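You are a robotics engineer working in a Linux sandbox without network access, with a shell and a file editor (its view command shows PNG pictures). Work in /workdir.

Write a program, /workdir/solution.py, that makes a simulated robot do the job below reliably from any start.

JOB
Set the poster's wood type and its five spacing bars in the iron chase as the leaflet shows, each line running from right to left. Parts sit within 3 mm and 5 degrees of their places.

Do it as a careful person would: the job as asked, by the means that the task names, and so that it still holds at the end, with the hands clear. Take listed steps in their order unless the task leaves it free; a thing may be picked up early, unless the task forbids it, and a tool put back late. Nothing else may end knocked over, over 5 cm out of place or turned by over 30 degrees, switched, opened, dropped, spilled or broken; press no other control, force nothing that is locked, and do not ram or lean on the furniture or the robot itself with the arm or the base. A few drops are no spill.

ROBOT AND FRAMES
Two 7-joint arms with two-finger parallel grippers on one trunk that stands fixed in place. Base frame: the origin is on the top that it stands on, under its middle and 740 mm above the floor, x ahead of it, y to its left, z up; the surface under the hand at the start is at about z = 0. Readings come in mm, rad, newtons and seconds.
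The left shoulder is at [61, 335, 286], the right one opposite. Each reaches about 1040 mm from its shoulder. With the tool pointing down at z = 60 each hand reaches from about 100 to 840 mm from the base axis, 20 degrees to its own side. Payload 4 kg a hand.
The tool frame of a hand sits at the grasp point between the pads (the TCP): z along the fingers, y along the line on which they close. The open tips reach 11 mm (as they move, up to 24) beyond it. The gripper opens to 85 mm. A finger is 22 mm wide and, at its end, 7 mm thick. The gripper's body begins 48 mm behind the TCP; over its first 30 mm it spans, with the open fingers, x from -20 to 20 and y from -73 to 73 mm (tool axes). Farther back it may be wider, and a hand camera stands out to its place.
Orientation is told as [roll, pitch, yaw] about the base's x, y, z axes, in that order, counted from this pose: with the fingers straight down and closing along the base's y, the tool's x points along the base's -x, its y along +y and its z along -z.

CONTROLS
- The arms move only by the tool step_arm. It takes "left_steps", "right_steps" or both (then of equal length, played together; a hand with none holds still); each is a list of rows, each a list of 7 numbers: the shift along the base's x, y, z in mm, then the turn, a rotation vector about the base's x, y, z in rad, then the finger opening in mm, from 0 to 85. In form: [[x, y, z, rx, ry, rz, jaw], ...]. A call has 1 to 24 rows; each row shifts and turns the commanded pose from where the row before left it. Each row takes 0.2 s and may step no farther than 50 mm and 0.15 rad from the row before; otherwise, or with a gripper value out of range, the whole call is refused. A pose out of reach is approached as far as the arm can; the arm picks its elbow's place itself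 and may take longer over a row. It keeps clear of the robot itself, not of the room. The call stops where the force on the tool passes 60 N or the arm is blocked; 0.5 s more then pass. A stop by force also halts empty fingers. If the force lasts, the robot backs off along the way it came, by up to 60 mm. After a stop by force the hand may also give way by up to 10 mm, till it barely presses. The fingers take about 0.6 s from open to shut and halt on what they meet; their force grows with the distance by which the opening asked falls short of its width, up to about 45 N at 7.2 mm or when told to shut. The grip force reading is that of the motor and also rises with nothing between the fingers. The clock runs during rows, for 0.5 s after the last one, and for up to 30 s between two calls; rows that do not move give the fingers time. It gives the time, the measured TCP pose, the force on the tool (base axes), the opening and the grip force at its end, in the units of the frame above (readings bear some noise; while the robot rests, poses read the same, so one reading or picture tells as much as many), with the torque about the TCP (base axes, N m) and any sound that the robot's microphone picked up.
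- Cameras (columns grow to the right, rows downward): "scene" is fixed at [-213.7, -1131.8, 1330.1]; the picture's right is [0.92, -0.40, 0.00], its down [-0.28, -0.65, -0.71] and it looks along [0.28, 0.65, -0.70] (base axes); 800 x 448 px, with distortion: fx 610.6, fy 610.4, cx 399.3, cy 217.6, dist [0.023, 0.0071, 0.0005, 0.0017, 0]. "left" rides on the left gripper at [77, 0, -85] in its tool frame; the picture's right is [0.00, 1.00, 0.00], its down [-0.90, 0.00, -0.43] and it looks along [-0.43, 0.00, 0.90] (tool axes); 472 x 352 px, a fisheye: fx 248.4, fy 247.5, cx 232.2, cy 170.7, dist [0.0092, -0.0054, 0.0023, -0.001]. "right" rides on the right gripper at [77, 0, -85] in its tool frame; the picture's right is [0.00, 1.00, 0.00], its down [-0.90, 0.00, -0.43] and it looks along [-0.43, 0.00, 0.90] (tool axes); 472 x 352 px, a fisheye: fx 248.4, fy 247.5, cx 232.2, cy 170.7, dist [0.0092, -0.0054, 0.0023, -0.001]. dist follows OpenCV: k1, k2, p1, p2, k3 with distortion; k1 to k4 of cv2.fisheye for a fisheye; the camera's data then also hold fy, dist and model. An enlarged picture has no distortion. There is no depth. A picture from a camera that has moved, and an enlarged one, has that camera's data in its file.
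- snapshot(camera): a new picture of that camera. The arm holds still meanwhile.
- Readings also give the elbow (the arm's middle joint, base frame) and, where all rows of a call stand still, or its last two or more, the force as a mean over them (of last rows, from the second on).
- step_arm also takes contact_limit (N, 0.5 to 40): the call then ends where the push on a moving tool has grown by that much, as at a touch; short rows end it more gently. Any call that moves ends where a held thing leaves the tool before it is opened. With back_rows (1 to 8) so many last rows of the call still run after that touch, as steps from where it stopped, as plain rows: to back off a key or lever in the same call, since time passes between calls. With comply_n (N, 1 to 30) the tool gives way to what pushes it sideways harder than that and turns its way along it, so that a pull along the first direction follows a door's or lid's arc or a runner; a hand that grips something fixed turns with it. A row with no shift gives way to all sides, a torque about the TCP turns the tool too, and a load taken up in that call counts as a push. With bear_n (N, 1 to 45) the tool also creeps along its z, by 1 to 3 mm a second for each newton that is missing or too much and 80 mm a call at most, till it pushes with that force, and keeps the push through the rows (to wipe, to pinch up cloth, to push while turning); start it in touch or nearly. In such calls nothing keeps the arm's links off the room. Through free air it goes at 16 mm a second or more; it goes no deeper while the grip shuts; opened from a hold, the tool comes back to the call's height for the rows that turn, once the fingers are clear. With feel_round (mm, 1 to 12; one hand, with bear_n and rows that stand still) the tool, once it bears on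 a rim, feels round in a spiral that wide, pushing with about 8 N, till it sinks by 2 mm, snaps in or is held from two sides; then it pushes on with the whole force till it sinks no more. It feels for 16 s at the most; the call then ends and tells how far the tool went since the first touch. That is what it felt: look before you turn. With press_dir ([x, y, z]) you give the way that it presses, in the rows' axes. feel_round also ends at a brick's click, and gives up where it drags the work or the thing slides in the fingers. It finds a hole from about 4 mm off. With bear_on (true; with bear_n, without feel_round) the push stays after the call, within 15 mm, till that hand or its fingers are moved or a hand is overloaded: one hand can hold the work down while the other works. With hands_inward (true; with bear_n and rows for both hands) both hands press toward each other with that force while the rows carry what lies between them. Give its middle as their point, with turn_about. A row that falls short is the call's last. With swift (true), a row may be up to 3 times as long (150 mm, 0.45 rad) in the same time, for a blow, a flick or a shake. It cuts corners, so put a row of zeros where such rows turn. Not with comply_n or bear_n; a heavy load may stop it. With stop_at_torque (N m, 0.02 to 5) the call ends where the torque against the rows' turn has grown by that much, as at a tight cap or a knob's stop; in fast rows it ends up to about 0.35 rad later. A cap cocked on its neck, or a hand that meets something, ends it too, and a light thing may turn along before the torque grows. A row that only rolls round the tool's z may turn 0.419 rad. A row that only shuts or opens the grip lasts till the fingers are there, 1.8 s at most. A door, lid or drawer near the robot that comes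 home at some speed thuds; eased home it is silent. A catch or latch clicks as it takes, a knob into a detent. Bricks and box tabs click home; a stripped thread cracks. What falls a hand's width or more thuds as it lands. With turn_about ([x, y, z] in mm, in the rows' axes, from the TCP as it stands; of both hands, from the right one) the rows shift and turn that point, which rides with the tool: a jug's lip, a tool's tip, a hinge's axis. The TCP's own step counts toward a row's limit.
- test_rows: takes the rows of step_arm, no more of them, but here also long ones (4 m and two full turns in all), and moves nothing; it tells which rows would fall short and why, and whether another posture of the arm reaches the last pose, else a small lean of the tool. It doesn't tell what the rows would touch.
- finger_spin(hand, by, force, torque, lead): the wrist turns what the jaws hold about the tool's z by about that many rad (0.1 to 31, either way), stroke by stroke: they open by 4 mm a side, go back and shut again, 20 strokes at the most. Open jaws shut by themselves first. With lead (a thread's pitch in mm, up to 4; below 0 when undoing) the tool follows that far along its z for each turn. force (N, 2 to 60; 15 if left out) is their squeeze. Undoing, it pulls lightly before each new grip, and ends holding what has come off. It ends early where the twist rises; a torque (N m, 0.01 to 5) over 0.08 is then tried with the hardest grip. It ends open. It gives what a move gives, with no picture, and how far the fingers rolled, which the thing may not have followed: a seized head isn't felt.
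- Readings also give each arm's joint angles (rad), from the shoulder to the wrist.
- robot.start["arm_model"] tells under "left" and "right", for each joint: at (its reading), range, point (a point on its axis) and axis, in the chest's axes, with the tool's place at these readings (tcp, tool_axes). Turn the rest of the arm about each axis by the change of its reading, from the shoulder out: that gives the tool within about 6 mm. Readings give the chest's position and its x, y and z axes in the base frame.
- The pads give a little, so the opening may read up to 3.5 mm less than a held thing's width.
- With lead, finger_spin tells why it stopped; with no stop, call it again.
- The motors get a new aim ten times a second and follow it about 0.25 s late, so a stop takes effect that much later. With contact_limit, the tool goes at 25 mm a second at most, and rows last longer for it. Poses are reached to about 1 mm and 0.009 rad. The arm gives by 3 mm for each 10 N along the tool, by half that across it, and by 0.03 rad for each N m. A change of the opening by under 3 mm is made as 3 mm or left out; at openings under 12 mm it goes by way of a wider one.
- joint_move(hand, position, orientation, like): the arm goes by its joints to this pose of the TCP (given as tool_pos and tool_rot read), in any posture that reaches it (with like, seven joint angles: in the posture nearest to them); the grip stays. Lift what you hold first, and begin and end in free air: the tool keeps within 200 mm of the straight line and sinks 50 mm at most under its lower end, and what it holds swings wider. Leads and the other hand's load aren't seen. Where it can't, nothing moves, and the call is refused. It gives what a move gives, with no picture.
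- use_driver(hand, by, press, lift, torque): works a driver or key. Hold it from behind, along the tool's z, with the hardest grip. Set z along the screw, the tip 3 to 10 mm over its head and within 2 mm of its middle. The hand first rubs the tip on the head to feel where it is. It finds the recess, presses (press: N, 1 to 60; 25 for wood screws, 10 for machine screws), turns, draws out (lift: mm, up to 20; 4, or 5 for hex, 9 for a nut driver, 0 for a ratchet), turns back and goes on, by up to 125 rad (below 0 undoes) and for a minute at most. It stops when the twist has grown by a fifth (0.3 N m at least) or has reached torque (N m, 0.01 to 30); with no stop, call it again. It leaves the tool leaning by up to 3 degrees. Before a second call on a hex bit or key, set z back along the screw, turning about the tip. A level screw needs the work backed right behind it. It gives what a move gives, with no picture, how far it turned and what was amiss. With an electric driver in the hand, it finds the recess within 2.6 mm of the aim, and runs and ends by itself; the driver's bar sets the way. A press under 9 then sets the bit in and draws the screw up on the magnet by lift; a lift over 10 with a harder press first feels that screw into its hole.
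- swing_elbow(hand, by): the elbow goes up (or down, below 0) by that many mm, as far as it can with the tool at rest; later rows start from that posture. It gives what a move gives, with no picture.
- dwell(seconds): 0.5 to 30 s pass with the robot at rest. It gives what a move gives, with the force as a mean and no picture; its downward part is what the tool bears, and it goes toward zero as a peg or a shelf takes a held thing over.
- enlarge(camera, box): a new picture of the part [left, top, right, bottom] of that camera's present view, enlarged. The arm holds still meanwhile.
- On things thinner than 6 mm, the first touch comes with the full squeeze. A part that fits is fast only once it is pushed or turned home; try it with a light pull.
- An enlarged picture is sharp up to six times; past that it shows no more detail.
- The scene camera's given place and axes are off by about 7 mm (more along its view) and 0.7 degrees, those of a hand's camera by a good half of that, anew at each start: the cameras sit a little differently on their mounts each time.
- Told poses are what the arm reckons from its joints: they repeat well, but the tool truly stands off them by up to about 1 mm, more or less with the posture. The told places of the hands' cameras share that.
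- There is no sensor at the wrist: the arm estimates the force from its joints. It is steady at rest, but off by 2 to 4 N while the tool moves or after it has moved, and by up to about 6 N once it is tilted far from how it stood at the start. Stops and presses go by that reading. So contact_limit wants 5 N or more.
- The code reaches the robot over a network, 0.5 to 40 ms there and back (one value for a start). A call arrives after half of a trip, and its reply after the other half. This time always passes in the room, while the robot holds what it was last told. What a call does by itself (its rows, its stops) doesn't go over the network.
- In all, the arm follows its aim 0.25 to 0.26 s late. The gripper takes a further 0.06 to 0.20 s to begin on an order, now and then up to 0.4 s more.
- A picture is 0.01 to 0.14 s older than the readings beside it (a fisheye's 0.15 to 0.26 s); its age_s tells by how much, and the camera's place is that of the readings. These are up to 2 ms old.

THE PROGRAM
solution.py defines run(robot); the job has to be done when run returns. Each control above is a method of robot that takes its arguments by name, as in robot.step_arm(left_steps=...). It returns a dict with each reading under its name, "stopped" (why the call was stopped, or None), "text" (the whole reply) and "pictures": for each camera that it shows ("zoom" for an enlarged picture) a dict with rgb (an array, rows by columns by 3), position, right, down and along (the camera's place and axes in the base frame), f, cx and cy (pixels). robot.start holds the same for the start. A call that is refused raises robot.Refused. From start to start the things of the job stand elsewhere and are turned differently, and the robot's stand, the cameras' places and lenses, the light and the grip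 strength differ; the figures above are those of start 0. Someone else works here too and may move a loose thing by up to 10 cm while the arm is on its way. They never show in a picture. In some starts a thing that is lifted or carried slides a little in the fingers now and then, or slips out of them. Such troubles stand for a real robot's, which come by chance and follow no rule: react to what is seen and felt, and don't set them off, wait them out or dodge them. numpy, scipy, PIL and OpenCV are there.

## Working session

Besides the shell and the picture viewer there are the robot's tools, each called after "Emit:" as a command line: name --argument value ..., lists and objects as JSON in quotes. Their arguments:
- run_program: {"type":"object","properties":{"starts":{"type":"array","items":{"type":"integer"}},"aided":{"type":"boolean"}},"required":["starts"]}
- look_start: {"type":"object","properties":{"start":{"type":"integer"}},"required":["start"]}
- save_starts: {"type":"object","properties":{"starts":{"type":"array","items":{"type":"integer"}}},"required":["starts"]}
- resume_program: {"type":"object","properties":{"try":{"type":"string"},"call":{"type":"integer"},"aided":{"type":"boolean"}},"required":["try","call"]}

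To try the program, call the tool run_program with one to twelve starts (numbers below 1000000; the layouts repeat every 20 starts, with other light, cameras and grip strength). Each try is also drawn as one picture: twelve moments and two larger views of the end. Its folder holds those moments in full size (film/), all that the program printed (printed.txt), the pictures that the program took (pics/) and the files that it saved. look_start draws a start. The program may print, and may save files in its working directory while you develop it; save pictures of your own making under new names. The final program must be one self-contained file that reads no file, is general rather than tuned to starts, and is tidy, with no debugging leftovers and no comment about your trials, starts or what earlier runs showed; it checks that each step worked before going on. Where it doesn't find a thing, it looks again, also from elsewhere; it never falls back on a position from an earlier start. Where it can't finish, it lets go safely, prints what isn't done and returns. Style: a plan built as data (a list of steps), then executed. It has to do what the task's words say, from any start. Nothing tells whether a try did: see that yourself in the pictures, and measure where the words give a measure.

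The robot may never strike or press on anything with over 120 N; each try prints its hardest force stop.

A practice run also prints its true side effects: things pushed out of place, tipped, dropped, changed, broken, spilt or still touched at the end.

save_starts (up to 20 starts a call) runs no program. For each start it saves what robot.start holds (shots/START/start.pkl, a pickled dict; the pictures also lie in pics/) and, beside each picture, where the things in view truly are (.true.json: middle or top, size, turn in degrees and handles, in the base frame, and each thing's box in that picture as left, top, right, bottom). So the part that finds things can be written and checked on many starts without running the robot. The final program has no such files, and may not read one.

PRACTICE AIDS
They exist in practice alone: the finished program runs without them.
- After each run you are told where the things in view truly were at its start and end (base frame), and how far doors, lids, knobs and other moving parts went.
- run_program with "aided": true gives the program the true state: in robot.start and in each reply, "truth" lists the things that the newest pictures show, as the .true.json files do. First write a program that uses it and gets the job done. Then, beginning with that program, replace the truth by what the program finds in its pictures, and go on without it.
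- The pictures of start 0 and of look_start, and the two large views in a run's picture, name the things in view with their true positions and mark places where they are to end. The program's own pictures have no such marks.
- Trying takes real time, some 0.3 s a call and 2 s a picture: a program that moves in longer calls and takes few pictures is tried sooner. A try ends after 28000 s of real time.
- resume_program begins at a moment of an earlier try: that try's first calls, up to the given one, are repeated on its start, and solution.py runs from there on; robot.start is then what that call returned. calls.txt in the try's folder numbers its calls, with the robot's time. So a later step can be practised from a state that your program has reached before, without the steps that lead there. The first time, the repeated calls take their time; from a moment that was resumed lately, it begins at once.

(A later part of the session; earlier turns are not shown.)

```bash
        return tilt_of(part.pose) < 0.1 and abs(part.pose[2, 3] - self.board_z) < 4 and not in_chase

    def error(self, step):
        """How far a set part is from its place, as a share of what the job allows."""
        pose = self.placed[step]
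        return max(np.linalg.norm(pose[:2, 3] - (step.x, step.y)) / 3, abs(wrap(yaw_of(pose), np.pi)) / np.radians(5))

    def room_for(self, step):
        """The X of the nearest set faces to the left and to the right of a place, and the kind on the left."""
        left, right, kind = -CHASE_WELL[0] / 2, CHASE_WELL[0] / 2, None
        for other, pose in self.placed.items():
            if abs(other.y - step.y) < SIZE[other.kind][1] / 2:
                half = SIZE[other.kind][0] / 2
                if other.x > step.x:
                    right = min(right, pose[0, 3] - half)
                elif pose[0, 3] + half > left:
                    left, kind = pose[0, 3] + half, other.kind
        return left, right, kind

    def clear_height(self, below=24.0):
        """The TCP's height at which what hangs this far below it clears everything."""
        tops = [corners_of(part.box)[:, 2].max() for part in self.loose]
        return max(tops + [self.board_z + CHASE_FLOOR + TYPE_HEIGHT]) + CLEARANCE + below

    def free_for(self, tool, openings, without=None):
        """Whether the hand has room at this pose. Its bulk also keeps off whatever stands round the board."""
        bulk = carry(inverse(self.ground.pose), np.vstack([corners_of(box) for box in wrist_boxes(tool)]))
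        if np.any(np.abs(bulk[:, :2]) - np.array(SIZE["board"][:2]) / 2 > 15 + 0.7 * bulk[:, 2:]):
            return False
        solids = [(box, corners_of(box)) for box in self.solids(without)]
        solids = [(box, corners.min(0) - 1, corners.max(0) + 1) for box, corners in solids]
        for own in [box for opening in openings for box in gripper_boxes(tool, opening)] + wrist_boxes(tool):
            corners = corners_of(own)
            if any(np.all((corners.min(0) < high) & (corners.max(0) > low)) and overlap(own, box, 1.0)
                   for box, low, high in solids):
                return False
        return True

    def free_spots(self, part):
        """Level poses on the board where this part has room all round, the roomiest first."""
        half = np.array(SIZE[part.kind][:2]) / 2
        footprint = np.outer(np.linspace(-1, 1, 9), np.eye(3)[np.argmax(half)] * (half.max() - half.min()))
        x, y = np.meshgrid(np.arange(*WORK_AREA[:2], 20.0), np.arange(*WORK_AREA[2:], 20.0))
        middles = np.stack([x.ravel(), y.ravel(), np.full(x.size, self.board_z)], axis=1)
        rated = []
        for yaw in yaw_of(self.chase) + np.arange(4) * np.pi / 2:
            points = middles[:, None] + carry(level(0, 0, 0, yaw), footprint)
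            room = np.min(np.array(SIZE["board"][:2]) / 2 + 12 - np.abs(carry(inverse(self.board), points)[..., :2]), axis=2)
            for pose, low, high in self.boxes(part) + [box_of("chase", self.chase)]:
                corners = corners_of((pose, low, high))
                beyond = np.maximum(corners.min(0) - points, points - corners.max(0))[..., :2]
                room = np.minimum(room, np.linalg.norm(np.maximum(beyond, 0), axis=2))
            room = room.min(axis=1) - half.min()
            rated += [(room[i], level(*middles[i], yaw)) for i in np.argsort(-room)[:25] if room[i] > 20]
        return [spot for _, spot in sorted(rated, key=lambda pair: -round(pair[0] / 10))]

    def can_take(self, part, grip):
        tool = part.pose @ grip.hold
        return grip.arm.reaches(tool, raised(tool, 40)) and self.free_for(tool, (grip.width, grip.width + 10), part)

    def setting_grips(self, arm, step, part):
        """The grips by which this arm takes a part straight to its place, each with its cost."""
        kind = step.kind
        # The pads must not stand out to the right of a narrow block, where its neighbour is.
        shift = min(0.0, (SIZE[kind][0] - PAD_WIDTH) / 2 - 1.5) if kind in GLYPHS else 0.0
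        for sign in (1, -1):
            grip = Grip(arm, kind, *hold_for(kind, int(kind != "short bar"), sign,
                                             TYPE_DEPTH if kind in GLYPHS else BAR_DEPTH, shift))
            put = self.chase @ step.slot @ grip.hold
            stand = self.chase @ pose_of((*(-STANDOFF * np.array(step.toward)), 0)) @ step.slot @ grip.hold
            if arm.reaches(put, raised(put, 40), stand) and self.can_take(part, grip):
                stretch = max(np.linalg.norm(arm.wrist(tool)) for tool in (part.pose @ grip.hold, put))
                yield stretch + 80 * (sign < 0), grip

    def moving_grips(self, arm, part):
        """The grips by which this arm can lift a part however it lies: for each way in, the firmest."""
        up = part.pose[2, :3]
        shifts = (0, -4, 4, -8, 8) if part.kind in GLYPHS else (0, -25, 25, -50, 50)
        for lean in (0, 0.15, -0.15, 0.3, -0.3, 0.45, -0.45, 0.6, -0.6, 0.8, -0.8, 0.95, -0.95):
            for axis, sign in product((1, 0, 2), (1, -1)):
                if SIZE[part.kind][axis] < 60 and abs(up[axis]) < 0.72:
                    grips = (Grip(arm, part.kind, *hold_for(part.kind, axis, sign, depth, shift, lean, up))
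                             for depth, shift in product((13, 10, 7.5, 5.5, 3.5), shifts))
                    yield from islice((grip for grip in grips if self.can_take(part, grip)), 1)

    def can_put(self, grip, spot, part):
        tool = spot @ grip.hold
        return (tilt_of(tool) < 1.15 and grip.arm.reaches(tool, raised(tool, 40))
                and self.free_for(tool, (grip.width + 10,), part))


EOF
cat > src/60_job.py <<'EOF'
# ---------------------------------------------------------------- the job

TOUCH = 6.0                     # N
SQUEEZE = 8.0                   # the jaws are told to close by this much past a part's width
GOOD = 0.75                     # the share of the job's tolerance beyond which a set part is corrected
TRIES = 14                      # actions and setbacks allowed for one step
HIGH = 150.0                    # a TCP at this height clears anything on the board


class Job(Bench):
    def __init__(self, robot):
        super().__init__()
        self.arms = [Arm(robot, side) for side in ("left", "right")]
        self.busy = None
        self.calibrated = set()
        self.surveys = 0
        self.tries = Counter()
        self.doubted = []           # parts that a close look didn't confirm
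        self.vouched = set()        # steps whose parts were confirmed from several close views
        self.last_held = None       # where a part was when it was last in a hand
        self.random = np.random.default_rng(0)

    # ------------------------------------------------------------ sharing the bench

    def stand_by(self, arm):
        arm.travel(level(*(arm.shoulder[:2] + (300, 0)), HIGH, -2), HIGH)

    def park(self, arm):
        heading = np.sign(arm.shoulder[1]) * 1.2
        x, y = arm.shoulder[:2] + 390 * np.array([np.cos(heading), np.sin(heading)])
        if np.linalg.norm(arm.tool[:2, 3] - (x, y)) > 60:
            self.stand_by(arm)
            arm.travel(level(x, y, HIGH + 50, heading - 2), HIGH)

    def use(self, arm):
        """Give this arm the bench; the other one stands aside."""
        if self.busy is not arm:
            for other in self.arms:
                if other is not arm:
                    self.park(other)
            self.busy = arm
            self.stand_by(arm)
        return arm

    def busy_first(self):
        return sorted(self.arms, key=lambda arm: arm is not self.busy)

    # ------------------------------------------------------------ looking

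    def overview(self):
        """Pictures of the whole work area; each survey takes them from other places."""
        shift = (0, 60, -60)[self.surveys % 3]
        self.surveys += 1
        shots = []
        for arm in self.busy_first():
            self.use(arm)
            arm.jaw = OPEN
            for y in np.sign(arm.shoulder[1]) * np.array([430, 260, 90]) + shift:
                arm.travel(arm.looking_from((350, y, 305), -np.pi / 2, 0.2), HIGH)
                shots.append(arm.shoot([(x, y + dy, 0) for x in (120, 300, 490) for dy in (-125, 110)]))
        return shots

    def survey(self):
        """Find the board, the chase and all parts anew."""
        shots = self.overview()
        chase = find_chase([shot.view() for shot in shots], SIZE["board"][2])
        if chase is None:
            raise Trouble("the chase isn't in view")
        turned = self.chase is not None and abs(wrap(yaw_of(chase) - yaw_of(self.chase))) > np.pi / 2
        height = chase[2, 3] if self.chase is None else self.board_z
        self.chase = level(chase[0, 3], chase[1, 3], height, yaw_of(chase) + np.pi * turned)
        for arm in self.busy_first():
            if arm not in self.calibrated:
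                self.calibrate(self.use(arm))
                self.calibrated.add(arm)
        unseen = self.inspect(self.busy) if self.placed else []
        views = [shot.view() for shot in shots]
        self.list_parts(views)
        if self.missing() and self.search(views):
            return
        for step in reversed(unseen):
            self.last_held = Part(step.kind, self.chase @ self.placed.pop(step))
            if self.search(views):
                return

    def list_parts(self, views):
        """The parts that stand on the board, with those known from before that are now half hidden."""
        self.board = find_board(views) if self.board is None else self.board
        if self.board is None:
            raise Trouble("the board isn't in view")
        before = [part for part in self.loose if part not in self.doubted and self.stands_on_board(part)]
        self.loose = [part for part in find_parts(views, self.ground.box, [box_of("chase", self.chase)])
                      if not any(other.kind == part.kind and np.linalg.norm(other.middle - part.middle) < 4
                                 for other in self.doubted)]
        self.doubted = []
        for part in before:
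            if part.kind in self.missing() and not any(overlap(part.box, other.box, -3) for other in self.loose):
                view = best_view(views, part.kind, part.pose)
                if fit_part(view, part.kind, part.pose, (0.7, 0.7, 0.5, 0.002, 0.002, 0.01)).quality > 0.4:
                    self.loose.append(part)

    def look_round(self, place, radius):
        """Four slanting pictures of a place."""
        arm = self.use(min(self.arms, key=lambda arm: abs(np.linalg.norm(place[:2] - arm.shoulder[:2]) - 430)))
        arm.jaw = OPEN
        heading = np.arctan2(*(place - arm.shoulder)[1::-1])
        frame = [place + (x, y, 0) for x in (-radius, radius) for y in (-radius, radius)]
        views = []
        for roll in (0.9, 2.4, 3.9, 5.4):
            yaw = heading - roll
            arm.travel(arm.looking_from(carry(level(*place[:2], 0, yaw), (-125, 0, 240)), yaw, -0.1), HIGH - 20)
            views.append(arm.shoot(frame).view())
        return views

    def search(self, overview):
        """Look for a missing part where it was last held, then wherever the pictures show something unknown."""
        places = oddities([Clues(view, self) for view in overview], self)[:3]
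        hint = self.last_held if self.last_held and self.last_held.kind in self.missing() else None
        if hint:
            places = [hint.middle] + [place for place in places if np.linalg.norm((place - hint.middle)[:2]) > 40]
        for place in places:
            kinds = self.missing()
            radius = 75 if all(kind in GLYPHS for kind in kinds) else 125
            clues = [Clues(view, self) for view in self.look_round(np.r_[place[:2], self.board_z + 15], radius)]
            part = find_stray(clues, self, kinds, place, radius, hint, self.random)
            if part:
                self.adopt(part)
                return True
        return False

    def adopt(self, part):
        """Take note of a found part: as set, where it lies flat at the next free place for it, else as loose."""
        step = next(step for step in PLAN if step.kind == part.kind and step not in self.placed)
        self.facing(part)
        pose = inverse(self.chase) @ part.pose
        near = np.linalg.norm(pose[:2, 3] - (step.x, step.y)) < (3 if part.kind in GLYPHS else STANDOFF + 6)
        if near and tilt_of(pose) < 0.08 and pose[2, 3] < CHASE_FLOOR + 2 and abs(yaw_of(pose)) < 0.08:
            self.placed[step] = pose
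            self.vouched.add(step)
        else:
            self.loose.append(part)

    def vantage(self, arm, turn=0.0, pitch=0.0):
        """A pose from which the camera sees the whole chase past the fingers."""
        flats = [self.chase @ level(0, 0, 0, turn + flip) for flip in (0, np.pi)]
        poses = [arm.looking_from(carry(flat, (-70 + 150 * pitch, 0, 270)), yaw_of(flat), pitch) for flat in flats]
        return min(poses, key=lambda pose: abs(arm.roll(pose) - 2.2))

    def calibrate(self, arm):
        """Find how the camera truly sits on the hand, from views of the chase and one touch of its floor."""
        given, seen = arm.mount, []

        def sight(points, spread):
            shot = arm.shoot(points)
            view = shot.view()
            fit = fit_loose(view, "chase", self.chase, (spread, spread, spread, 0.01, 0.01, 0.02))
            if fit.quality < 0.75:
                raise Trouble("the chase isn't where it was")
            seen.append((shot.tool, inverse(view.pose) @ fit.pose))
            self.chase = level(*fit.pose[:3, 3], yaw_of(fit.pose))

        def solve(floor=None):
            def misfit(x):
                mount, chase = given @ pose_of(x[:3], x[3:6]), level(*x[6:])
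                errors = [inverse(chase) @ tool @ mount @ sighting for tool, sighting in seen]
                felt = (seen[-1][0] @ mount @ seen[-1][1])[2, 3] + CHASE_FLOOR - floor if floor else 0.0
                return np.concatenate([e[:3, 3] / 0.5 for e in errors] + [turn_of(e) / 0.002 for e in errors]
                                      + [[felt / 0.1], x[:3] / 5, x[3:6] / 0.015])

            solution = least_squares(misfit, np.r_[np.zeros(6), self.chase[:3, 3], yaw_of(self.chase)])
            if np.abs(solution.fun).max() > 6:
                raise Trouble("the views of the chase don't agree")
            arm.mount = given @ pose_of(solution.x[:3], solution.x[3:6])
            self.chase = level(*solution.x[6:])

        arm.jaw = OPEN
        for turn, pitch in ((-np.pi / 2, 0), (-np.pi / 4, 0), (0, 0.4), (0, 0)):
            arm.travel(self.vantage(arm, turn, pitch), HIGH)
            sight(around("chase", self.chase, 12), 4)
        solve()
        over = level(*self.chase[:3, 3], yaw_of(arm.aim))
        arm.jaw = TYPE_LENGTH
        arm.move(raised(over, 50))
        if arm.move(raised(over, 14), pace=2, touch=TOUCH):
            raise Trouble("the chase's floor wasn't felt")
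        floor = arm.tool[2, 3] - tip_reach(arm.opening)
        arm.move(raised(over, 75), rest=2)
        sight(None, 1.2)
        solve(floor)

    def fit_chase(self, view, spread, boxes=(), riders=()):
        """Where this picture shows the chase."""
        fit = fit_part(view, "chase", self.chase, spread, self.boxes()[4:] + list(boxes), riders=riders)
        if fit.quality < 0.65:
            raise Trouble("the chase isn't where it was")
        self.chase = level(*fit.pose[:3, 3], yaw_of(fit.pose))
        return fit.pose

    def inspect(self, arm):
        """Look at the chase from above and measure all that has been set in it. Returns what doesn't show."""
        arm.travel(self.vantage(arm), self.clear_height())
        arm.set_jaw(OPEN)
        view = arm.shoot(around("chase", self.chase, 8)).view()
        chase = self.fit_chase(view, (2.5, 2.5, 1.5, 0.005, 0.005, 0.015))
        unseen = []
        for step, pose in self.placed.items():
            guess = level(*pose[:2, 3], CHASE_FLOOR, yaw_of(pose))
            fit = fit_part(view, step.kind, chase @ guess, (2, 2, 0.1, 0.001, 0.001, 0.03), self.chase_boxes(step))
            if fit.quality > (0.65 if step.kind in GLYPHS else 0.4):
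                self.placed[step] = inverse(chase) @ fit.pose
            elif step not in self.vouched:
                unseen.append(step)
        return unseen

    def look_in_hand(self, grip):
        """Measure how the part sits between the fingers."""
        arm, kind = grip.arm, grip.kind
        guess = arm.tool @ inverse(grip.hold)
        view = arm.shoot(around(kind, guess, 10)).view()
        closing = np.abs(grip.hold[:3, 1]) > 0.7
        spread = np.r_[np.where(closing, 0.8, 1.5), np.where(closing, 0.03 if kind in GLYPHS else 0.01, 0.006)]
        fits = [fit_part(view, kind, raised(guess, -sunk), spread * widen) for sunk, widen in ((0, 1), (4, 2), (8, 2))]
        fit = max(fits, key=lambda fit: fit.quality + 0.1 * (fit is fits[0]))
        if fit.quality < 0.55:
            raise Trouble(f"the {kind} has shifted in the fingers")
        grip.hold = inverse(fit.pose) @ arm.tool

    # ------------------------------------------------------------ taking and putting down

    def facing(self, part):
        """A part that looks the same both ways round is taken the way that needs the least turn."""
        if part.kind in SYMMETRIC and abs(wrap(yaw_of(part.pose) - yaw_of(self.chase))) > np.pi / 2:
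            part.pose = part.pose @ level(0, 0, 0, np.pi)

    @staticmethod
    def backed_off(tool, by):
        """The pose drawn back as nearly upward as the plane of the pads allows."""
        way = np.cross(tool[:3, 1], np.cross((0, 0, 1), tool[:3, 1]))
        return pose_of(by * way / np.linalg.norm(way)) @ tool

    def carry_height(self, grip, *tools):
        """The TCP's height for carrying a part, turned as at these poses."""
        return self.clear_height(max(tool[2, 3] - corners_of(box_of(grip.kind, tool @ inverse(grip.hold)))[:, 2].min()
                                     + 10 * tilt_of(tool) for tool in tools))

    def take(self, part, grip):
        """Look at the part from close by, grip it and lift it."""
        arm = self.use(grip.arm)
        arm.jaw = grip.width + 14
        arm.travel(self.backed_off(part.pose @ grip.hold, 60), self.clear_height(30))
        if not part.searched:
            view = arm.shoot(around(part.kind, part.pose, 12)).view()
            fit = fit_loose(view, part.kind, part.pose, (3, 3, 1, 0.003, 0.003, 0.04), self.boxes(part))
            if fit.quality < 0.65:
                self.doubted.append(part)
                raise Trouble(f"the {part.kind} isn't where it was")
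            part.pose = level(*fit.pose[:3, 3], yaw_of(fit.pose))
        tool = part.pose @ grip.hold
        arm.jaw = grip.width + 10
        arm.move(self.backed_off(tool, 26))
        if not arm.move(tool, pace=5, touch=TOUCH + 2) and np.linalg.norm((arm.tool - tool)[:3, 3]) > 1.5:
            raise Trouble(f"a finger met something beside the {part.kind}")
        arm.set_jaw(grip.width - SQUEEZE)
        self.last_held = part
        if abs(arm.opening - grip.width + 0.7) > 3.5:
            arm.set_jaw(grip.width + 10)
            raise Trouble(f"the fingers didn't close on the {part.kind}")
        arm.holding = grip
        grip.hold = inverse(part.pose) @ arm.tool
        self.loose.remove(part)
        arm.move(at_least(arm.aim, self.carry_height(grip, arm.tool)), pace=15)

    def put_down(self, grip, spot):
        arm = grip.arm
        tool = spot @ grip.hold
        arm.travel(raised(tool, 16), self.carry_height(grip, arm.tool, tool))
        arm.move(raised(tool, -4), pace=2, touch=TOUCH)
        self.last_held = Part(grip.kind, spot)
        self.loose.append(self.last_held)
        arm.let_go(10)
        arm.move(self.backed_off(arm.aim, 45), pace=20)

    def resting_places(self, part):
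        """Lists of poses to put a part down in, the most useful first: ready to be set, upright, lying."""
        step = next(step for step in PLAN if step.kind == part.kind and step not in self.placed)
        spots = self.free_spots(part)
        if self.tries[step] > 3:
            self.random.shuffle(spots)
        upright, *lying = rests_of(part.kind)
        others = [other for other in self.loose if other is not part]
        before, self.loose = self.loose, others
        ready = [spot for spot in spots if abs(wrap(yaw_of(spot) - yaw_of(self.chase))) < 0.1
                 and any(any(self.setting_grips(arm, step, Part(part.kind, spot))) for arm in self.arms)]
        self.loose = before
        return ready, [spot @ upright for spot in spots], [spot @ rest for spot in spots[:24] for rest in lying]

    def move_aside(self, part):
        """Move a part to a free spot on the board, turning it upright as far as one grip allows."""
        grips = {arm: list(self.moving_grips(arm, part)) for arm in self.arms}
        if part.searched:
            for choice in grips.values():
                choice.sort(key=lambda grip: tilt_of(part.pose @ grip.hold) + self.random.uniform(0, 0.5))
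        for spots in self.resting_places(part):
            for arm in self.busy_first():
                plans = ((grip, spot) for grip in grips[arm]
                         for spot in islice((spot for spot in spots if self.can_put(grip, spot, part)), 3))
                for grip, spot in islice(plans, 15):
                    take, put = part.pose @ grip.hold, spot @ grip.hold
                    height = self.carry_height(grip, take, put)
                    self.use(arm).move(at_least(arm.aim, height))
                    if arm.can_follow(at_least(take, height), take, at_least(take, height), at_least(put, height), put):
                        self.take(part, grip)
                        self.put_down(grip, spot)
                        return
        raise Trouble(f"no grip reaches the {part.kind}")

    # ------------------------------------------------------------ setting

    def hover(self, grip, over):
        """Hold the part over a pose in the chase; see it and the chase from there. Returns the chase's pose."""
        arm = grip.arm
        height = self.carry_height(grip, arm.tool)
        arm.travel(at_least(self.chase @ over @ grip.hold, height), height)
        self.look_in_hand(grip)
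        if tilt_of(grip.hold) > 0.2:
            raise Trouble(f"the {grip.kind} has turned in the fingers")
        held = box_of(grip.kind, arm.tool @ inverse(grip.hold))
        riders = [(other.kind, pose) for other, pose in self.placed.items()]
        return self.fit_chase(arm.shoot().view(), (1.5, 1.5, 1, 0.003, 0.003, 0.008), [held], riders)

    def lower_bar(self, step, grip):
        """Lower a bar, one end first, a finger's thickness short of its place. False where it caught."""
        arm, toward = grip.arm, np.array(step.toward, float)
        lengthwise = np.array([abs(toward[1]), abs(toward[0]), 0])
        length = SIZE[step.kind] @ lengthwise
        ends = (-CHASE_WELL[1] / 2, CHASE_WELL[1] / 2) if step.kind == "short bar" else self.room_for(step)[:2]
        play = np.clip((ends[1] - ends[0] - length) / 2, 0.3, 1.0)
        centre = np.r_[(step.x, step.y) - STANDOFF * toward, CHASE_FLOOR] + lengthwise * np.mean(ends)
        chase = self.hover(grip, pose_of(centre))
        hinge = pose_of(lengthwise * length / 2)

        def tool(shift, height, slope=0.0):
            dipped = hinge @ pose_of(turn=np.cross((0, 0, 1), lengthwise) * slope) @ inverse(hinge)
            return chase @ pose_of(centre + lengthwise * shift + (0, 0, height)) @ dipped @ grip.hold

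        slope, rim = 8 / length, SIZE["chase"][2] - CHASE_FLOOR
        arm.move(tool(-2.5, rim + 3, slope))
        arm.settle(tool(-2.5, rim + 3, slope), 0.5)
        way = tool(-2.5, rim - 4, slope), tool(play, rim - 4, slope), tool(play, rim - 4), tool(0, 4)
        return arm.move(*way, pace=2, touch=TOUCH + 3) and self.seat(step, grip, chase, tool(0, -1))

    def lower_type(self, step, grip):
        """Lower a block a little clear of its neighbours, then close it up. False where it caught."""
        arm, half = grip.arm, SIZE[step.kind][0] / 2
        left, right, on_left = self.room_for(step)
        x = min(step.x + step.bias, right - half + 0.3)
        between_bars = any(other.kind == "long bar" and 0 < step.y - other.y < LINE_Y + 1 for other in self.placed)
        y, clear_y = (step.y + GAP, 0) if between_bars else (step.y + 0.3, -2)
        snug = x - half - left < 3.5
        if snug:
            x = (left + right) / 2 if on_left in GLYPHS else max(right - half - 0.2, left + half + 1)
        clear_x = 0 if snug and on_left in GLYPHS else -2
        chase = self.hover(grip, level(x, y, CHASE_FLOOR))

        def tool(offset_x, offset_y, height):
            return chase @ level(x + offset_x, y + offset_y, CHASE_FLOOR + height) @ grip.hold

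        tips = corners_of(gripper_boxes(inverse(chase) @ tool(0, 0, 0), grip.width)[1])[:, 2].min()
        lowest = max(-0.5, CHASE_FLOOR + SIZE["long bar"][2] + 0.3 - tips)
        # Where a bar is close on the left, the block closes up to the right before it comes down beside that bar.
        way = [tool(clear_x, clear_y, BAR + 2), tool(0, clear_y, BAR + 2)] if snug else []
        way += [tool(0 if snug else clear_x, clear_y, lowest + 1.5)]
        arm.move(tool(clear_x, clear_y, TYPE_HEIGHT + 1))
        arm.settle(tool(clear_x, clear_y, TYPE_HEIGHT + 1))
        if not arm.move(*way, pace=2 if snug else 3, touch=TOUCH):
            return False
        arm.move(tool(0, 0, lowest + 1.5), pace=1, touch=TOUCH + 3)
        return self.seat(step, grip, chase, tool(0, 0, lowest))

    def seat(self, step, grip, chase, tool):
        """Lower the part the last bit, let go and lift the fingers clear. False where it didn't go down."""
        arm = grip.arm
        arm.move(tool, pace=1.5, touch=TOUCH)
        pose = inverse(chase) @ arm.tool @ inverse(grip.hold)
        if pose[2, 3] > CHASE_FLOOR + 7:
            return False
        self.placed[step] = pose
        arm.let_go(5)
        arm.move(raised(arm.aim, 24), pace=10)
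        return True

    def set_part(self, step, grip):
        """Bring the held part into the chase; where it catches, lift it and look again."""
        arm = grip.arm
        for _ in range(3):
            if (self.lower_type if step.kind in GLYPHS else self.lower_bar)(step, grip):
                return
            arm.move(at_least(arm.aim, self.carry_height(grip, arm.tool)), pace=8)
        raise Trouble(f"the {step.kind} catches on the way in")

    def push_home(self, step):
        """Slide a bar to its place with the edges of both open fingers. False where they have no room."""
        toward, spread, back = np.array([*step.toward, 0.0]), 64.0, (BAR + PAD_WIDTH) / 2
        now = self.placed[step][:3, 3] * (1, 1, 0)
        home = now + toward * (toward[:2] @ ((step.x, step.y) - now[:2]) + (2 if step.x == step.y == 0 else 1) * GAP)
        start = now - toward * (back + 3.5)

        def tool(point, height, yaw):
            return self.chase @ level(point[0], point[1], CHASE_FLOOR + height + tip_reach(spread), yaw)

        yaws = np.arctan2(*step.toward[::-1]) + np.array([0, np.pi])
        ways = [(arm, yaw) for arm in self.busy_first()
                for yaw in sorted(yaws, key=lambda yaw: abs(arm.roll(tool(start, 0, yaw)) - arm.roll(arm.aim)))
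                if arm.reaches(tool(start, 3, yaw), tool(home - toward * back, 3, yaw), tool(start, 40, yaw))
                and self.free_for(tool(start, 3, yaw), (spread,))]
        if not ways:
            return False
        arm, yaw = ways[0]
        self.use(arm).move(at_least(arm.aim, self.clear_height()))
        arm.jaw = spread
        arm.travel(tool(start, TYPE_HEIGHT + 4, yaw), self.clear_height())
        if not arm.move(tool(start, 3, yaw), pace=5, touch=TOUCH + 2):
            raise Trouble(f"a finger met something beside the {step.kind}")
        arm.move(tool(home - toward * (back - 1.5), 3, yaw), pace=2, touch=2 * TOUCH)
        reached = carry(inverse(self.chase), arm.tool[:3, 3]) + toward * back
        self.placed[step] = level(*(now + toward * (toward @ (reached - now)))[:2], CHASE_FLOOR)
        arm.move(tool(reached - toward * (back + 4), 3, yaw), rest=1)
        arm.move(raised(arm.aim, TYPE_HEIGHT + 4))
        return True

    def correct(self, step):
        """Push a bar on that stopped short; take anything else out, to be set again."""
        short = np.dot(step.toward, (step.x, step.y) - self.placed[step][:2, 3])
        if step.kind not in GLYPHS and short > 0 and self.push_home(step):
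            return
        part = Part(step.kind, self.chase @ self.placed.pop(step), searched=True)
        self.loose.append(part)
        self.vouched.discard(step)
        if not any(any(self.moving_grips(arm, part)) for arm in self.arms):
            self.placed[step] = inverse(self.chase) @ self.loose.pop().pose
            self.tries[step] = TRIES

    def work_on(self, step):
        """Take the next action toward having this step done."""
        strays = [part for part in self.loose if not self.stands_on_board(part)]
        if strays:
            self.move_aside(max(strays, key=lambda part: part.middle[2]))
            self.survey()
            return
        if step in self.placed:
            self.correct(step)
        else:
            parts = [part for part in self.loose if part.kind == step.kind]
            if not parts:
                raise Trouble(f"no {step.kind} is in view")
            for part in parts:
                self.facing(part)
            options = [(cost + 60 * (arm is not self.busy), part, grip) for part in parts for arm in self.arms
                       for cost, grip in self.setting_grips(arm, step, part)]
            if not options:
                self.move_aside(parts[self.tries[step] % len(parts)])
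                return
            _, part, grip = min(options, key=lambda option: option[0])
            self.take(part, grip)
            self.set_part(step, grip)
            if step.kind not in GLYPHS:
                self.push_home(step)
        unseen = self.inspect(self.busy)
        if unseen:
            raise Trouble(f"not seen in the chase: {', '.join(map(str, unseen))}")

    # ------------------------------------------------------------ carrying out the plan

    def recover(self):
        """Get the busy hand empty and clear of everything."""
        arm = self.busy
        if arm is None:
            return
        if arm.lost:
            self.last_held, arm.lost = arm.lost, None
        grip = arm.holding
        if grip:
            arm.move(at_least(arm.aim, self.carry_height(grip, arm.tool)), pace=10)
            held = Part(grip.kind, arm.tool @ inverse(grip.hold))
            spots = [spot for spots in self.resting_places(held) for spot in spots if self.can_put(grip, spot, None)]
            if not spots:
                raise Trouble(f"there is no room to put the {grip.kind} down")
            self.put_down(grip, spots[0])
        elif arm.opening > 12:
            arm.set_jaw(max(arm.jaw, arm.opening + 5))
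        arm.move(at_least(self.backed_off(arm.aim, 30 * (arm.aim[2, 3] < 80)), HIGH - 30), pace=15)
        if arm.cramped:
            arm.unwind()

    def next_step(self):
        """The first step of the plan that isn't done. A set part that can't be bettered is left as it is."""
        return next((step for step in PLAN if step not in self.placed
                     or self.error(step) > GOOD and self.tries[step] < TRIES - 4), None)

    def execute(self):
        troubled = True
        while (step := self.next_step()) and self.tries[step] < TRIES:
            self.tries[step] += 1
            try:
                if troubled:
                    self.recover()
                    self.survey()
                    troubled = False
                else:
                    self.work_on(step)
            except Trouble as trouble:
                print(f"{step}: {trouble}")
                troubled = True

    def finish(self):
        """Let go, stand clear and tell what isn't done."""
        for action in (self.recover, *(partial(self.park, arm) for arm in self.busy_first())):
            try:
                action()
            except Trouble as trouble:
                print(trouble)
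        undone = [str(step) for step in PLAN if step not in self.placed or self.error(step) > 1]
        print("Not done: " + ", ".join(undone) if undone else "All parts are set.")


def run(robot):
    job = Job(robot)
    job.execute()
    job.finish()
EOF
python3 - <<'EOF'
exec(open('/workdir/dev/ed.py').read())
sub('10_models.py','from dataclasses import dataclass\n','from collections import Counter\nfrom dataclasses import dataclass\nfrom functools import partial\nfrom itertools import islice, product\n')
sub('40_arm.py','''        self.cramped = False
        self.home''','''        self.lost = None            # a part that slipped out, as it was then
        self.cramped = False
        self.home''')
sub('40_arm.py','''            self.holding = None
            raise Trouble("the part slipped out of the fingers")''','''            self.lost, self.holding = Part(self.holding.kind, self.tool @ inverse(self.holding.hold)), None
            raise Trouble(f"the {self.lost.kind} slipped out of the fingers")''')
EOF
mv src/50_job.py src/50_bench.py
python3 -c "
exec(open('dev/lib.py').read())
exec(open('/tmp/src_v1/50_job.py').read().split('class Job')[0].split('@dataclass\nclass Grip')[1].split('\n\n\n')[1].replace('hold_for','old'))
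for k,a,s,sh,l in (('I',1,1,-4,0),('I',1,-1,-4,0),('short bar',0,1,0,0),('short bar',0,-1,0,0),('E',0,1,0,.3)):
    print(np.abs(old(k,a,s,6,sh,l)-hold_for(k,a,s,6,sh,l)[0]).max())
"
```

```text
0.0
1.2246467991473532e-16
2.220446049250313e-16
2.220446049250313e-16
1.4749093809330072
```

```bash
cd /workdir && ls -la src dev && wc -l src/*.py && cat build.sh
```

```text
dev:
total 712
drwxr-xr-x 2 agent agent   4096 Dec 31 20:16 .
drwxr-xr-x 8 agent agent   4096 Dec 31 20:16 ..
-rw-r--r-- 1 agent agent   1563 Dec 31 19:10 bars.py
-rw-r--r-- 1 agent agent   1396 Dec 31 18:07 cal0.py
-rw-r--r-- 1 agent agent    278 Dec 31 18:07 cal2_left.pkl
-rw-r--r-- 1 agent agent    278 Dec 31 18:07 cal2_right.pkl
-rw-r--r-- 1 agent agent    551 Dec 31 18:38 det.py
-rw-r--r-- 1 agent agent    158 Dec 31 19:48 ed.py
-rw-r--r-- 1 agent agent 665874 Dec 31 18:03 glyph_raw.pkl
-rw-r--r-- 1 agent agent   2242 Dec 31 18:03 glyphs.py
-rw-r--r-- 1 agent agent    909 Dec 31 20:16 hand.py
-rw-r--r-- 1 agent agent   2885 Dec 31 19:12 lib.py
-rw-r--r-- 1 agent agent    959 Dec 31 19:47 like.py
-rwxr-xr-x 1 agent agent    237 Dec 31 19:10 log.sh
-rw-r--r-- 1 agent agent   1869 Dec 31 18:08 meas.py
-rw-r--r-- 1 agent agent   3666 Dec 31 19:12 tail.py

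src:
total 92
drwxr-xr-x 2 agent agent  4096 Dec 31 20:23 .
drwxr-xr-x 8 agent agent  4096 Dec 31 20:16 ..
-rw-r--r-- 1 agent agent  6628 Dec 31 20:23 10_models.py
-rw-r--r-- 1 agent agent 12750 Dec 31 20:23 20_vision.py
-rw-r--r-- 1 agent agent  6754 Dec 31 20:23 30_detect.py
-rw-r--r-- 1 agent agent 10374 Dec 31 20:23 40_arm.py
-rw-r--r-- 1 agent agent 10279 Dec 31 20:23 50_bench.py
-rw-r--r-- 1 agent agent 27004 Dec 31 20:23 60_job.py
  159 src/10_models.py
  248 src/20_vision.py
  144 src/30_detect.py
  224 src/40_arm.py
  207 src/50_bench.py
  529 src/60_job.py
 1511 total
#!/bin/bash
# ./build.sh [dev]
cd /workdir; cat src/*.py > solution.py; [ "$1" = dev ] && cat dev/tail.py >> solution.py; python3 -c "import ast;ast.parse(open('solution.py').read())"; wc -l solution.py
```

```bash
cd /workdir && cat src/10_models.py
```

```text
"""Set a poster's wood type and spacing bars in the iron chase, as the leaflet shows.

Lengths are in mm, angles in rad, poses are 4x4 matrices in the base frame. A part's own frame
lies in the middle of its foot: X to the reader's right, Y to the top of the poster, Z up.
"""
from collections import Counter
from dataclasses import dataclass
from functools import partial
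from itertools import islice, product

import cv2
import numpy as np
from scipy.optimize import least_squares
from scipy.spatial.transform import Rotation

# ---------------------------------------------------------------- the parts

TYPE_WIDTH = {"A": 33.7, "T": 26.7, "E": 25.7, "L": 24.7, "I": 15.7, "R": 28.7, "O": 29.7, "U": 27.7, "V": 30.7,
              "!": 11.7}
TYPE_LENGTH, TYPE_BODY, TYPE_HEIGHT = 45.0, 21.0, 24.0
BAR, GAP = 15.75, 0.5
SIZE = {"board": (900.0, 300.0, 12.0), "chase": (249.0, 171.0, 21.0),
        "short bar": (BAR, 138.7, 16.0), "long bar": (183.8, BAR, 16.0),
        **{kind: (width, TYPE_LENGTH, TYPE_BODY) for kind, width in TYPE_WIDTH.items()}}
CHASE_WELL, CHASE_FLOOR = (217.3, 139.7), 5.0
SYMMETRIC = ("chase", "short bar", "long bar", "I", "O")
PAD_WIDTH, FINGER = 22.0, 12.4  # a finger's width, and its thickness a little above its end


def arc(centre_y, half_x, half_y, start, end):
    """Points on a slightly squared ellipse, from one angle to another in degrees."""
    angles = np.radians(np.linspace(start, end, abs(end - start) // 15 + 1))
    x, y = (np.sign(v) * np.abs(v) ** 0.9 for v in (np.cos(angles), np.sin(angles)))
    return list(zip(half_x * x, centre_y + half_y * y))


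# The mirrored faces of the type; the ink lies to the left of each outline.
GLYPHS = {
    "A": [[(14.8, -20), (3.6, 20), (-3.6, 20), (-14.8, -20), (-8.8, -20), (-5.9, -9.8), (5.9, -9.8), (8.8, -20)],
          [(-4.3, -3.4), (0, 13.3), (4.3, -3.4)]],
    "T": [[(-2.85, -20), (2.85, -20), (2.85, 13.6), (11.5, 13.6), (11.5, 20), (-11.5, 20), (-11.5, 13.6),
           (-2.85, 13.6)]],
    "E": [[(11, -20), (11, 20), (-10, 20), (-10, 13.6), (5.3, 13.6), (5.3, 3.4), (-8.9, 3.4), (-8.9, -3),
           (5.3, -3), (5.3, -13.6), (-11, -13.6), (-11, -20)]],
    "L": [[(-10.5, -20), (10.5, -20), (10.5, 20), (4.7, 20), (4.7, -13.6), (-10.5, -13.6)]],
    "I": [[(4.5, -20), (4.5, 20), (-4.5, 20), (-4.5, -20)]],
    "R": [[(12.4, -20), (12.4, 20), (-1, 20), (-6.2, 18.9), (-8.5, 17.3), (-10.3, 14.2), (-11.2, 11), (-11.2, 7),
           (-10.5, 3), (-8.4, -1.1), (-5.5, -3.6), (-12.4, -20), (-6.4, -20), (-0.2, -4.9), (6.7, -4.9), (6.7, -20)],
          [(6.6, 1.7), (-1, 1.7), (-3.9, 2.7), (-5.3, 4.8), (-5.3, 10.3), (-4.2, 12.3), (-1.2, 13.6), (6.6, 13.6)]],
    "O": [arc(0, 13, 19.9, 0, 345), arc(0, 7.6, 13.7, 345, 0)],
    "U": [arc(-6, 11.85, 13.9, 180, 360) + [(11.85, 20), (6.3, 20)] + arc(-5, 6.3, 8.6, 360, 180)
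          + [(-6.3, 20), (-11.85, 20)]],
    "V": [[(-2.9, -20), (2.9, -20), (13.4, 20), (7.5, 20), (0, -12.5), (-7.5, 20), (-13.4, 20)]],
    "!": [[(3.9, -20), (3.9, -12.3), (-3.9, -12.3), (-3.9, -20)], [(3.2, -8.1), (4, 20), (-4, 20), (-3.2, -8.1)]],
}


def height_of(kind):
    return TYPE_HEIGHT if kind in GLYPHS else SIZE[kind][2]


def inked(kind, points):
    """Which of these XY points of a type block lie on its raised letter."""
    inside = np.zeros(points.shape[:-1], bool)
    x, y = points[..., 0], points[..., 1]
    for outline in GLYPHS[kind]:
        for (x0, y0), (x1, y1) in zip(outline, outline[1:] + outline[:1]):
            if y0 != y1:
                inside ^= ((y0 > y) != (y1 > y)) & (x < x0 + (y - y0) * (x1 - x0) / (y1 - y0))
    return inside


# ---------------------------------------------------------------- poses


def pose_of(position=(0, 0, 0), turn=(0, 0, 0)):
    pose = np.eye(4)
    pose[:3, :3] = Rotation.from_rotvec(turn).as_matrix()
    pose[:3, 3] = position
    return pose


def level(x, y, z, yaw=0.0):
    return pose_of((x, y, z), (0, 0, yaw))


def carry(pose, points):
    return np.asarray(points, float) @ pose[:3, :3].T + pose[:3, 3]


def inverse(pose):
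    return np.linalg.inv(pose)


def turn_of(pose):
    return Rotation.from_matrix(pose[:3, :3]).as_rotvec()


def yaw_of(pose):
    return float(np.arctan2(pose[1, 0] - pose[0, 1], pose[0, 0] + pose[1, 1]))


def tilt_of(pose):
    return float(np.arccos(np.clip(pose[2, 2], -1, 1)))


def wrap(angle, period=2 * np.pi):
    return (angle + period / 2) % period - period / 2


def box_of(kind, pose):
    """A part's bounds as (pose, low corner, high corner)."""
    x, y, _ = SIZE[kind]
    return pose, np.array([-x / 2, -y / 2, 0]), np.array([x / 2, y / 2, height_of(kind)])


def corners_of(box):
    pose, low, high = box
    return carry(pose, [(x, y, z) for x in (low[0], high[0]) for y in (low[1], high[1]) for z in (low[2], high[2])])


def overlap(first, second, margin=0.0):
    """Whether two boxes come within about `margin` of each other (separating axes)."""
    a, b = first[0][:3, :3].T, second[0][:3, :3].T
    axes = np.vstack([a, b, np.cross(a[:, None], b[None]).reshape(-1, 3)])
    lengths = np.linalg.norm(axes, axis=1)
    axes = axes[lengths > 0.05] / lengths[lengths > 0.05, None]
    p, q = corners_of(first) @ axes.T, corners_of(second) @ axes.T
    return bool(np.all((p.min(0) < q.max(0) + margin) & (q.min(0) < p.max(0) + margin)))


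def rim_boxes(pose):
    (x, y, z), (well_x, well_y) = SIZE["chase"], CHASE_WELL
    spans = [(-x, -y, -well_x, y), (well_x, -y, x, y), (-x, -y, x, -well_y), (-x, well_y, x, y)]
    return [(pose, np.array([x0 / 2, y0 / 2, 0]), np.array([x1 / 2, y1 / 2, z])) for x0, y0, x1, y1 in spans]


def tip_reach(opening):
    """How far the finger tips reach beyond the TCP."""
    return float(np.interp(opening, (0, 16, 30, 45, 52, 65, 85), (24, 24.3, 23.7, 21.9, 20.6, 17.7, 11.3)))


def gripper_boxes(tool, opening):
    """Pads, knuckles, links and body of a gripper; `tool` has z up and the camera on its -x side."""
    half, tip = opening / 2, -tip_reach(opening)
    boxes = [(tool, np.array([-20, -75, 48]), np.array([20, 75, 78]))]
    for x, y0, y1, z in ((11, half, half + 7.2, tip), (11, half, half + FINGER, tip + 5), (14, half, half + 17, tip + 24),
                         (20, half - 2, 75, tip + 34)):
        boxes += [(tool, np.array([-x, y0, z]), np.array([x, y1, 48])),
                  (tool, np.array([-x, -y1, z]), np.array([x, -y0, 48]))]
    return boxes


def wrist_boxes(tool):
    """The wrist and the camera, which matter where the hand leans."""
    return [(tool, np.array([-40, -46, 78]), np.array([56, 46, 310])),
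            (tool, np.array([-98, -20, 80]), np.array([-40, 20, 175]))]
```

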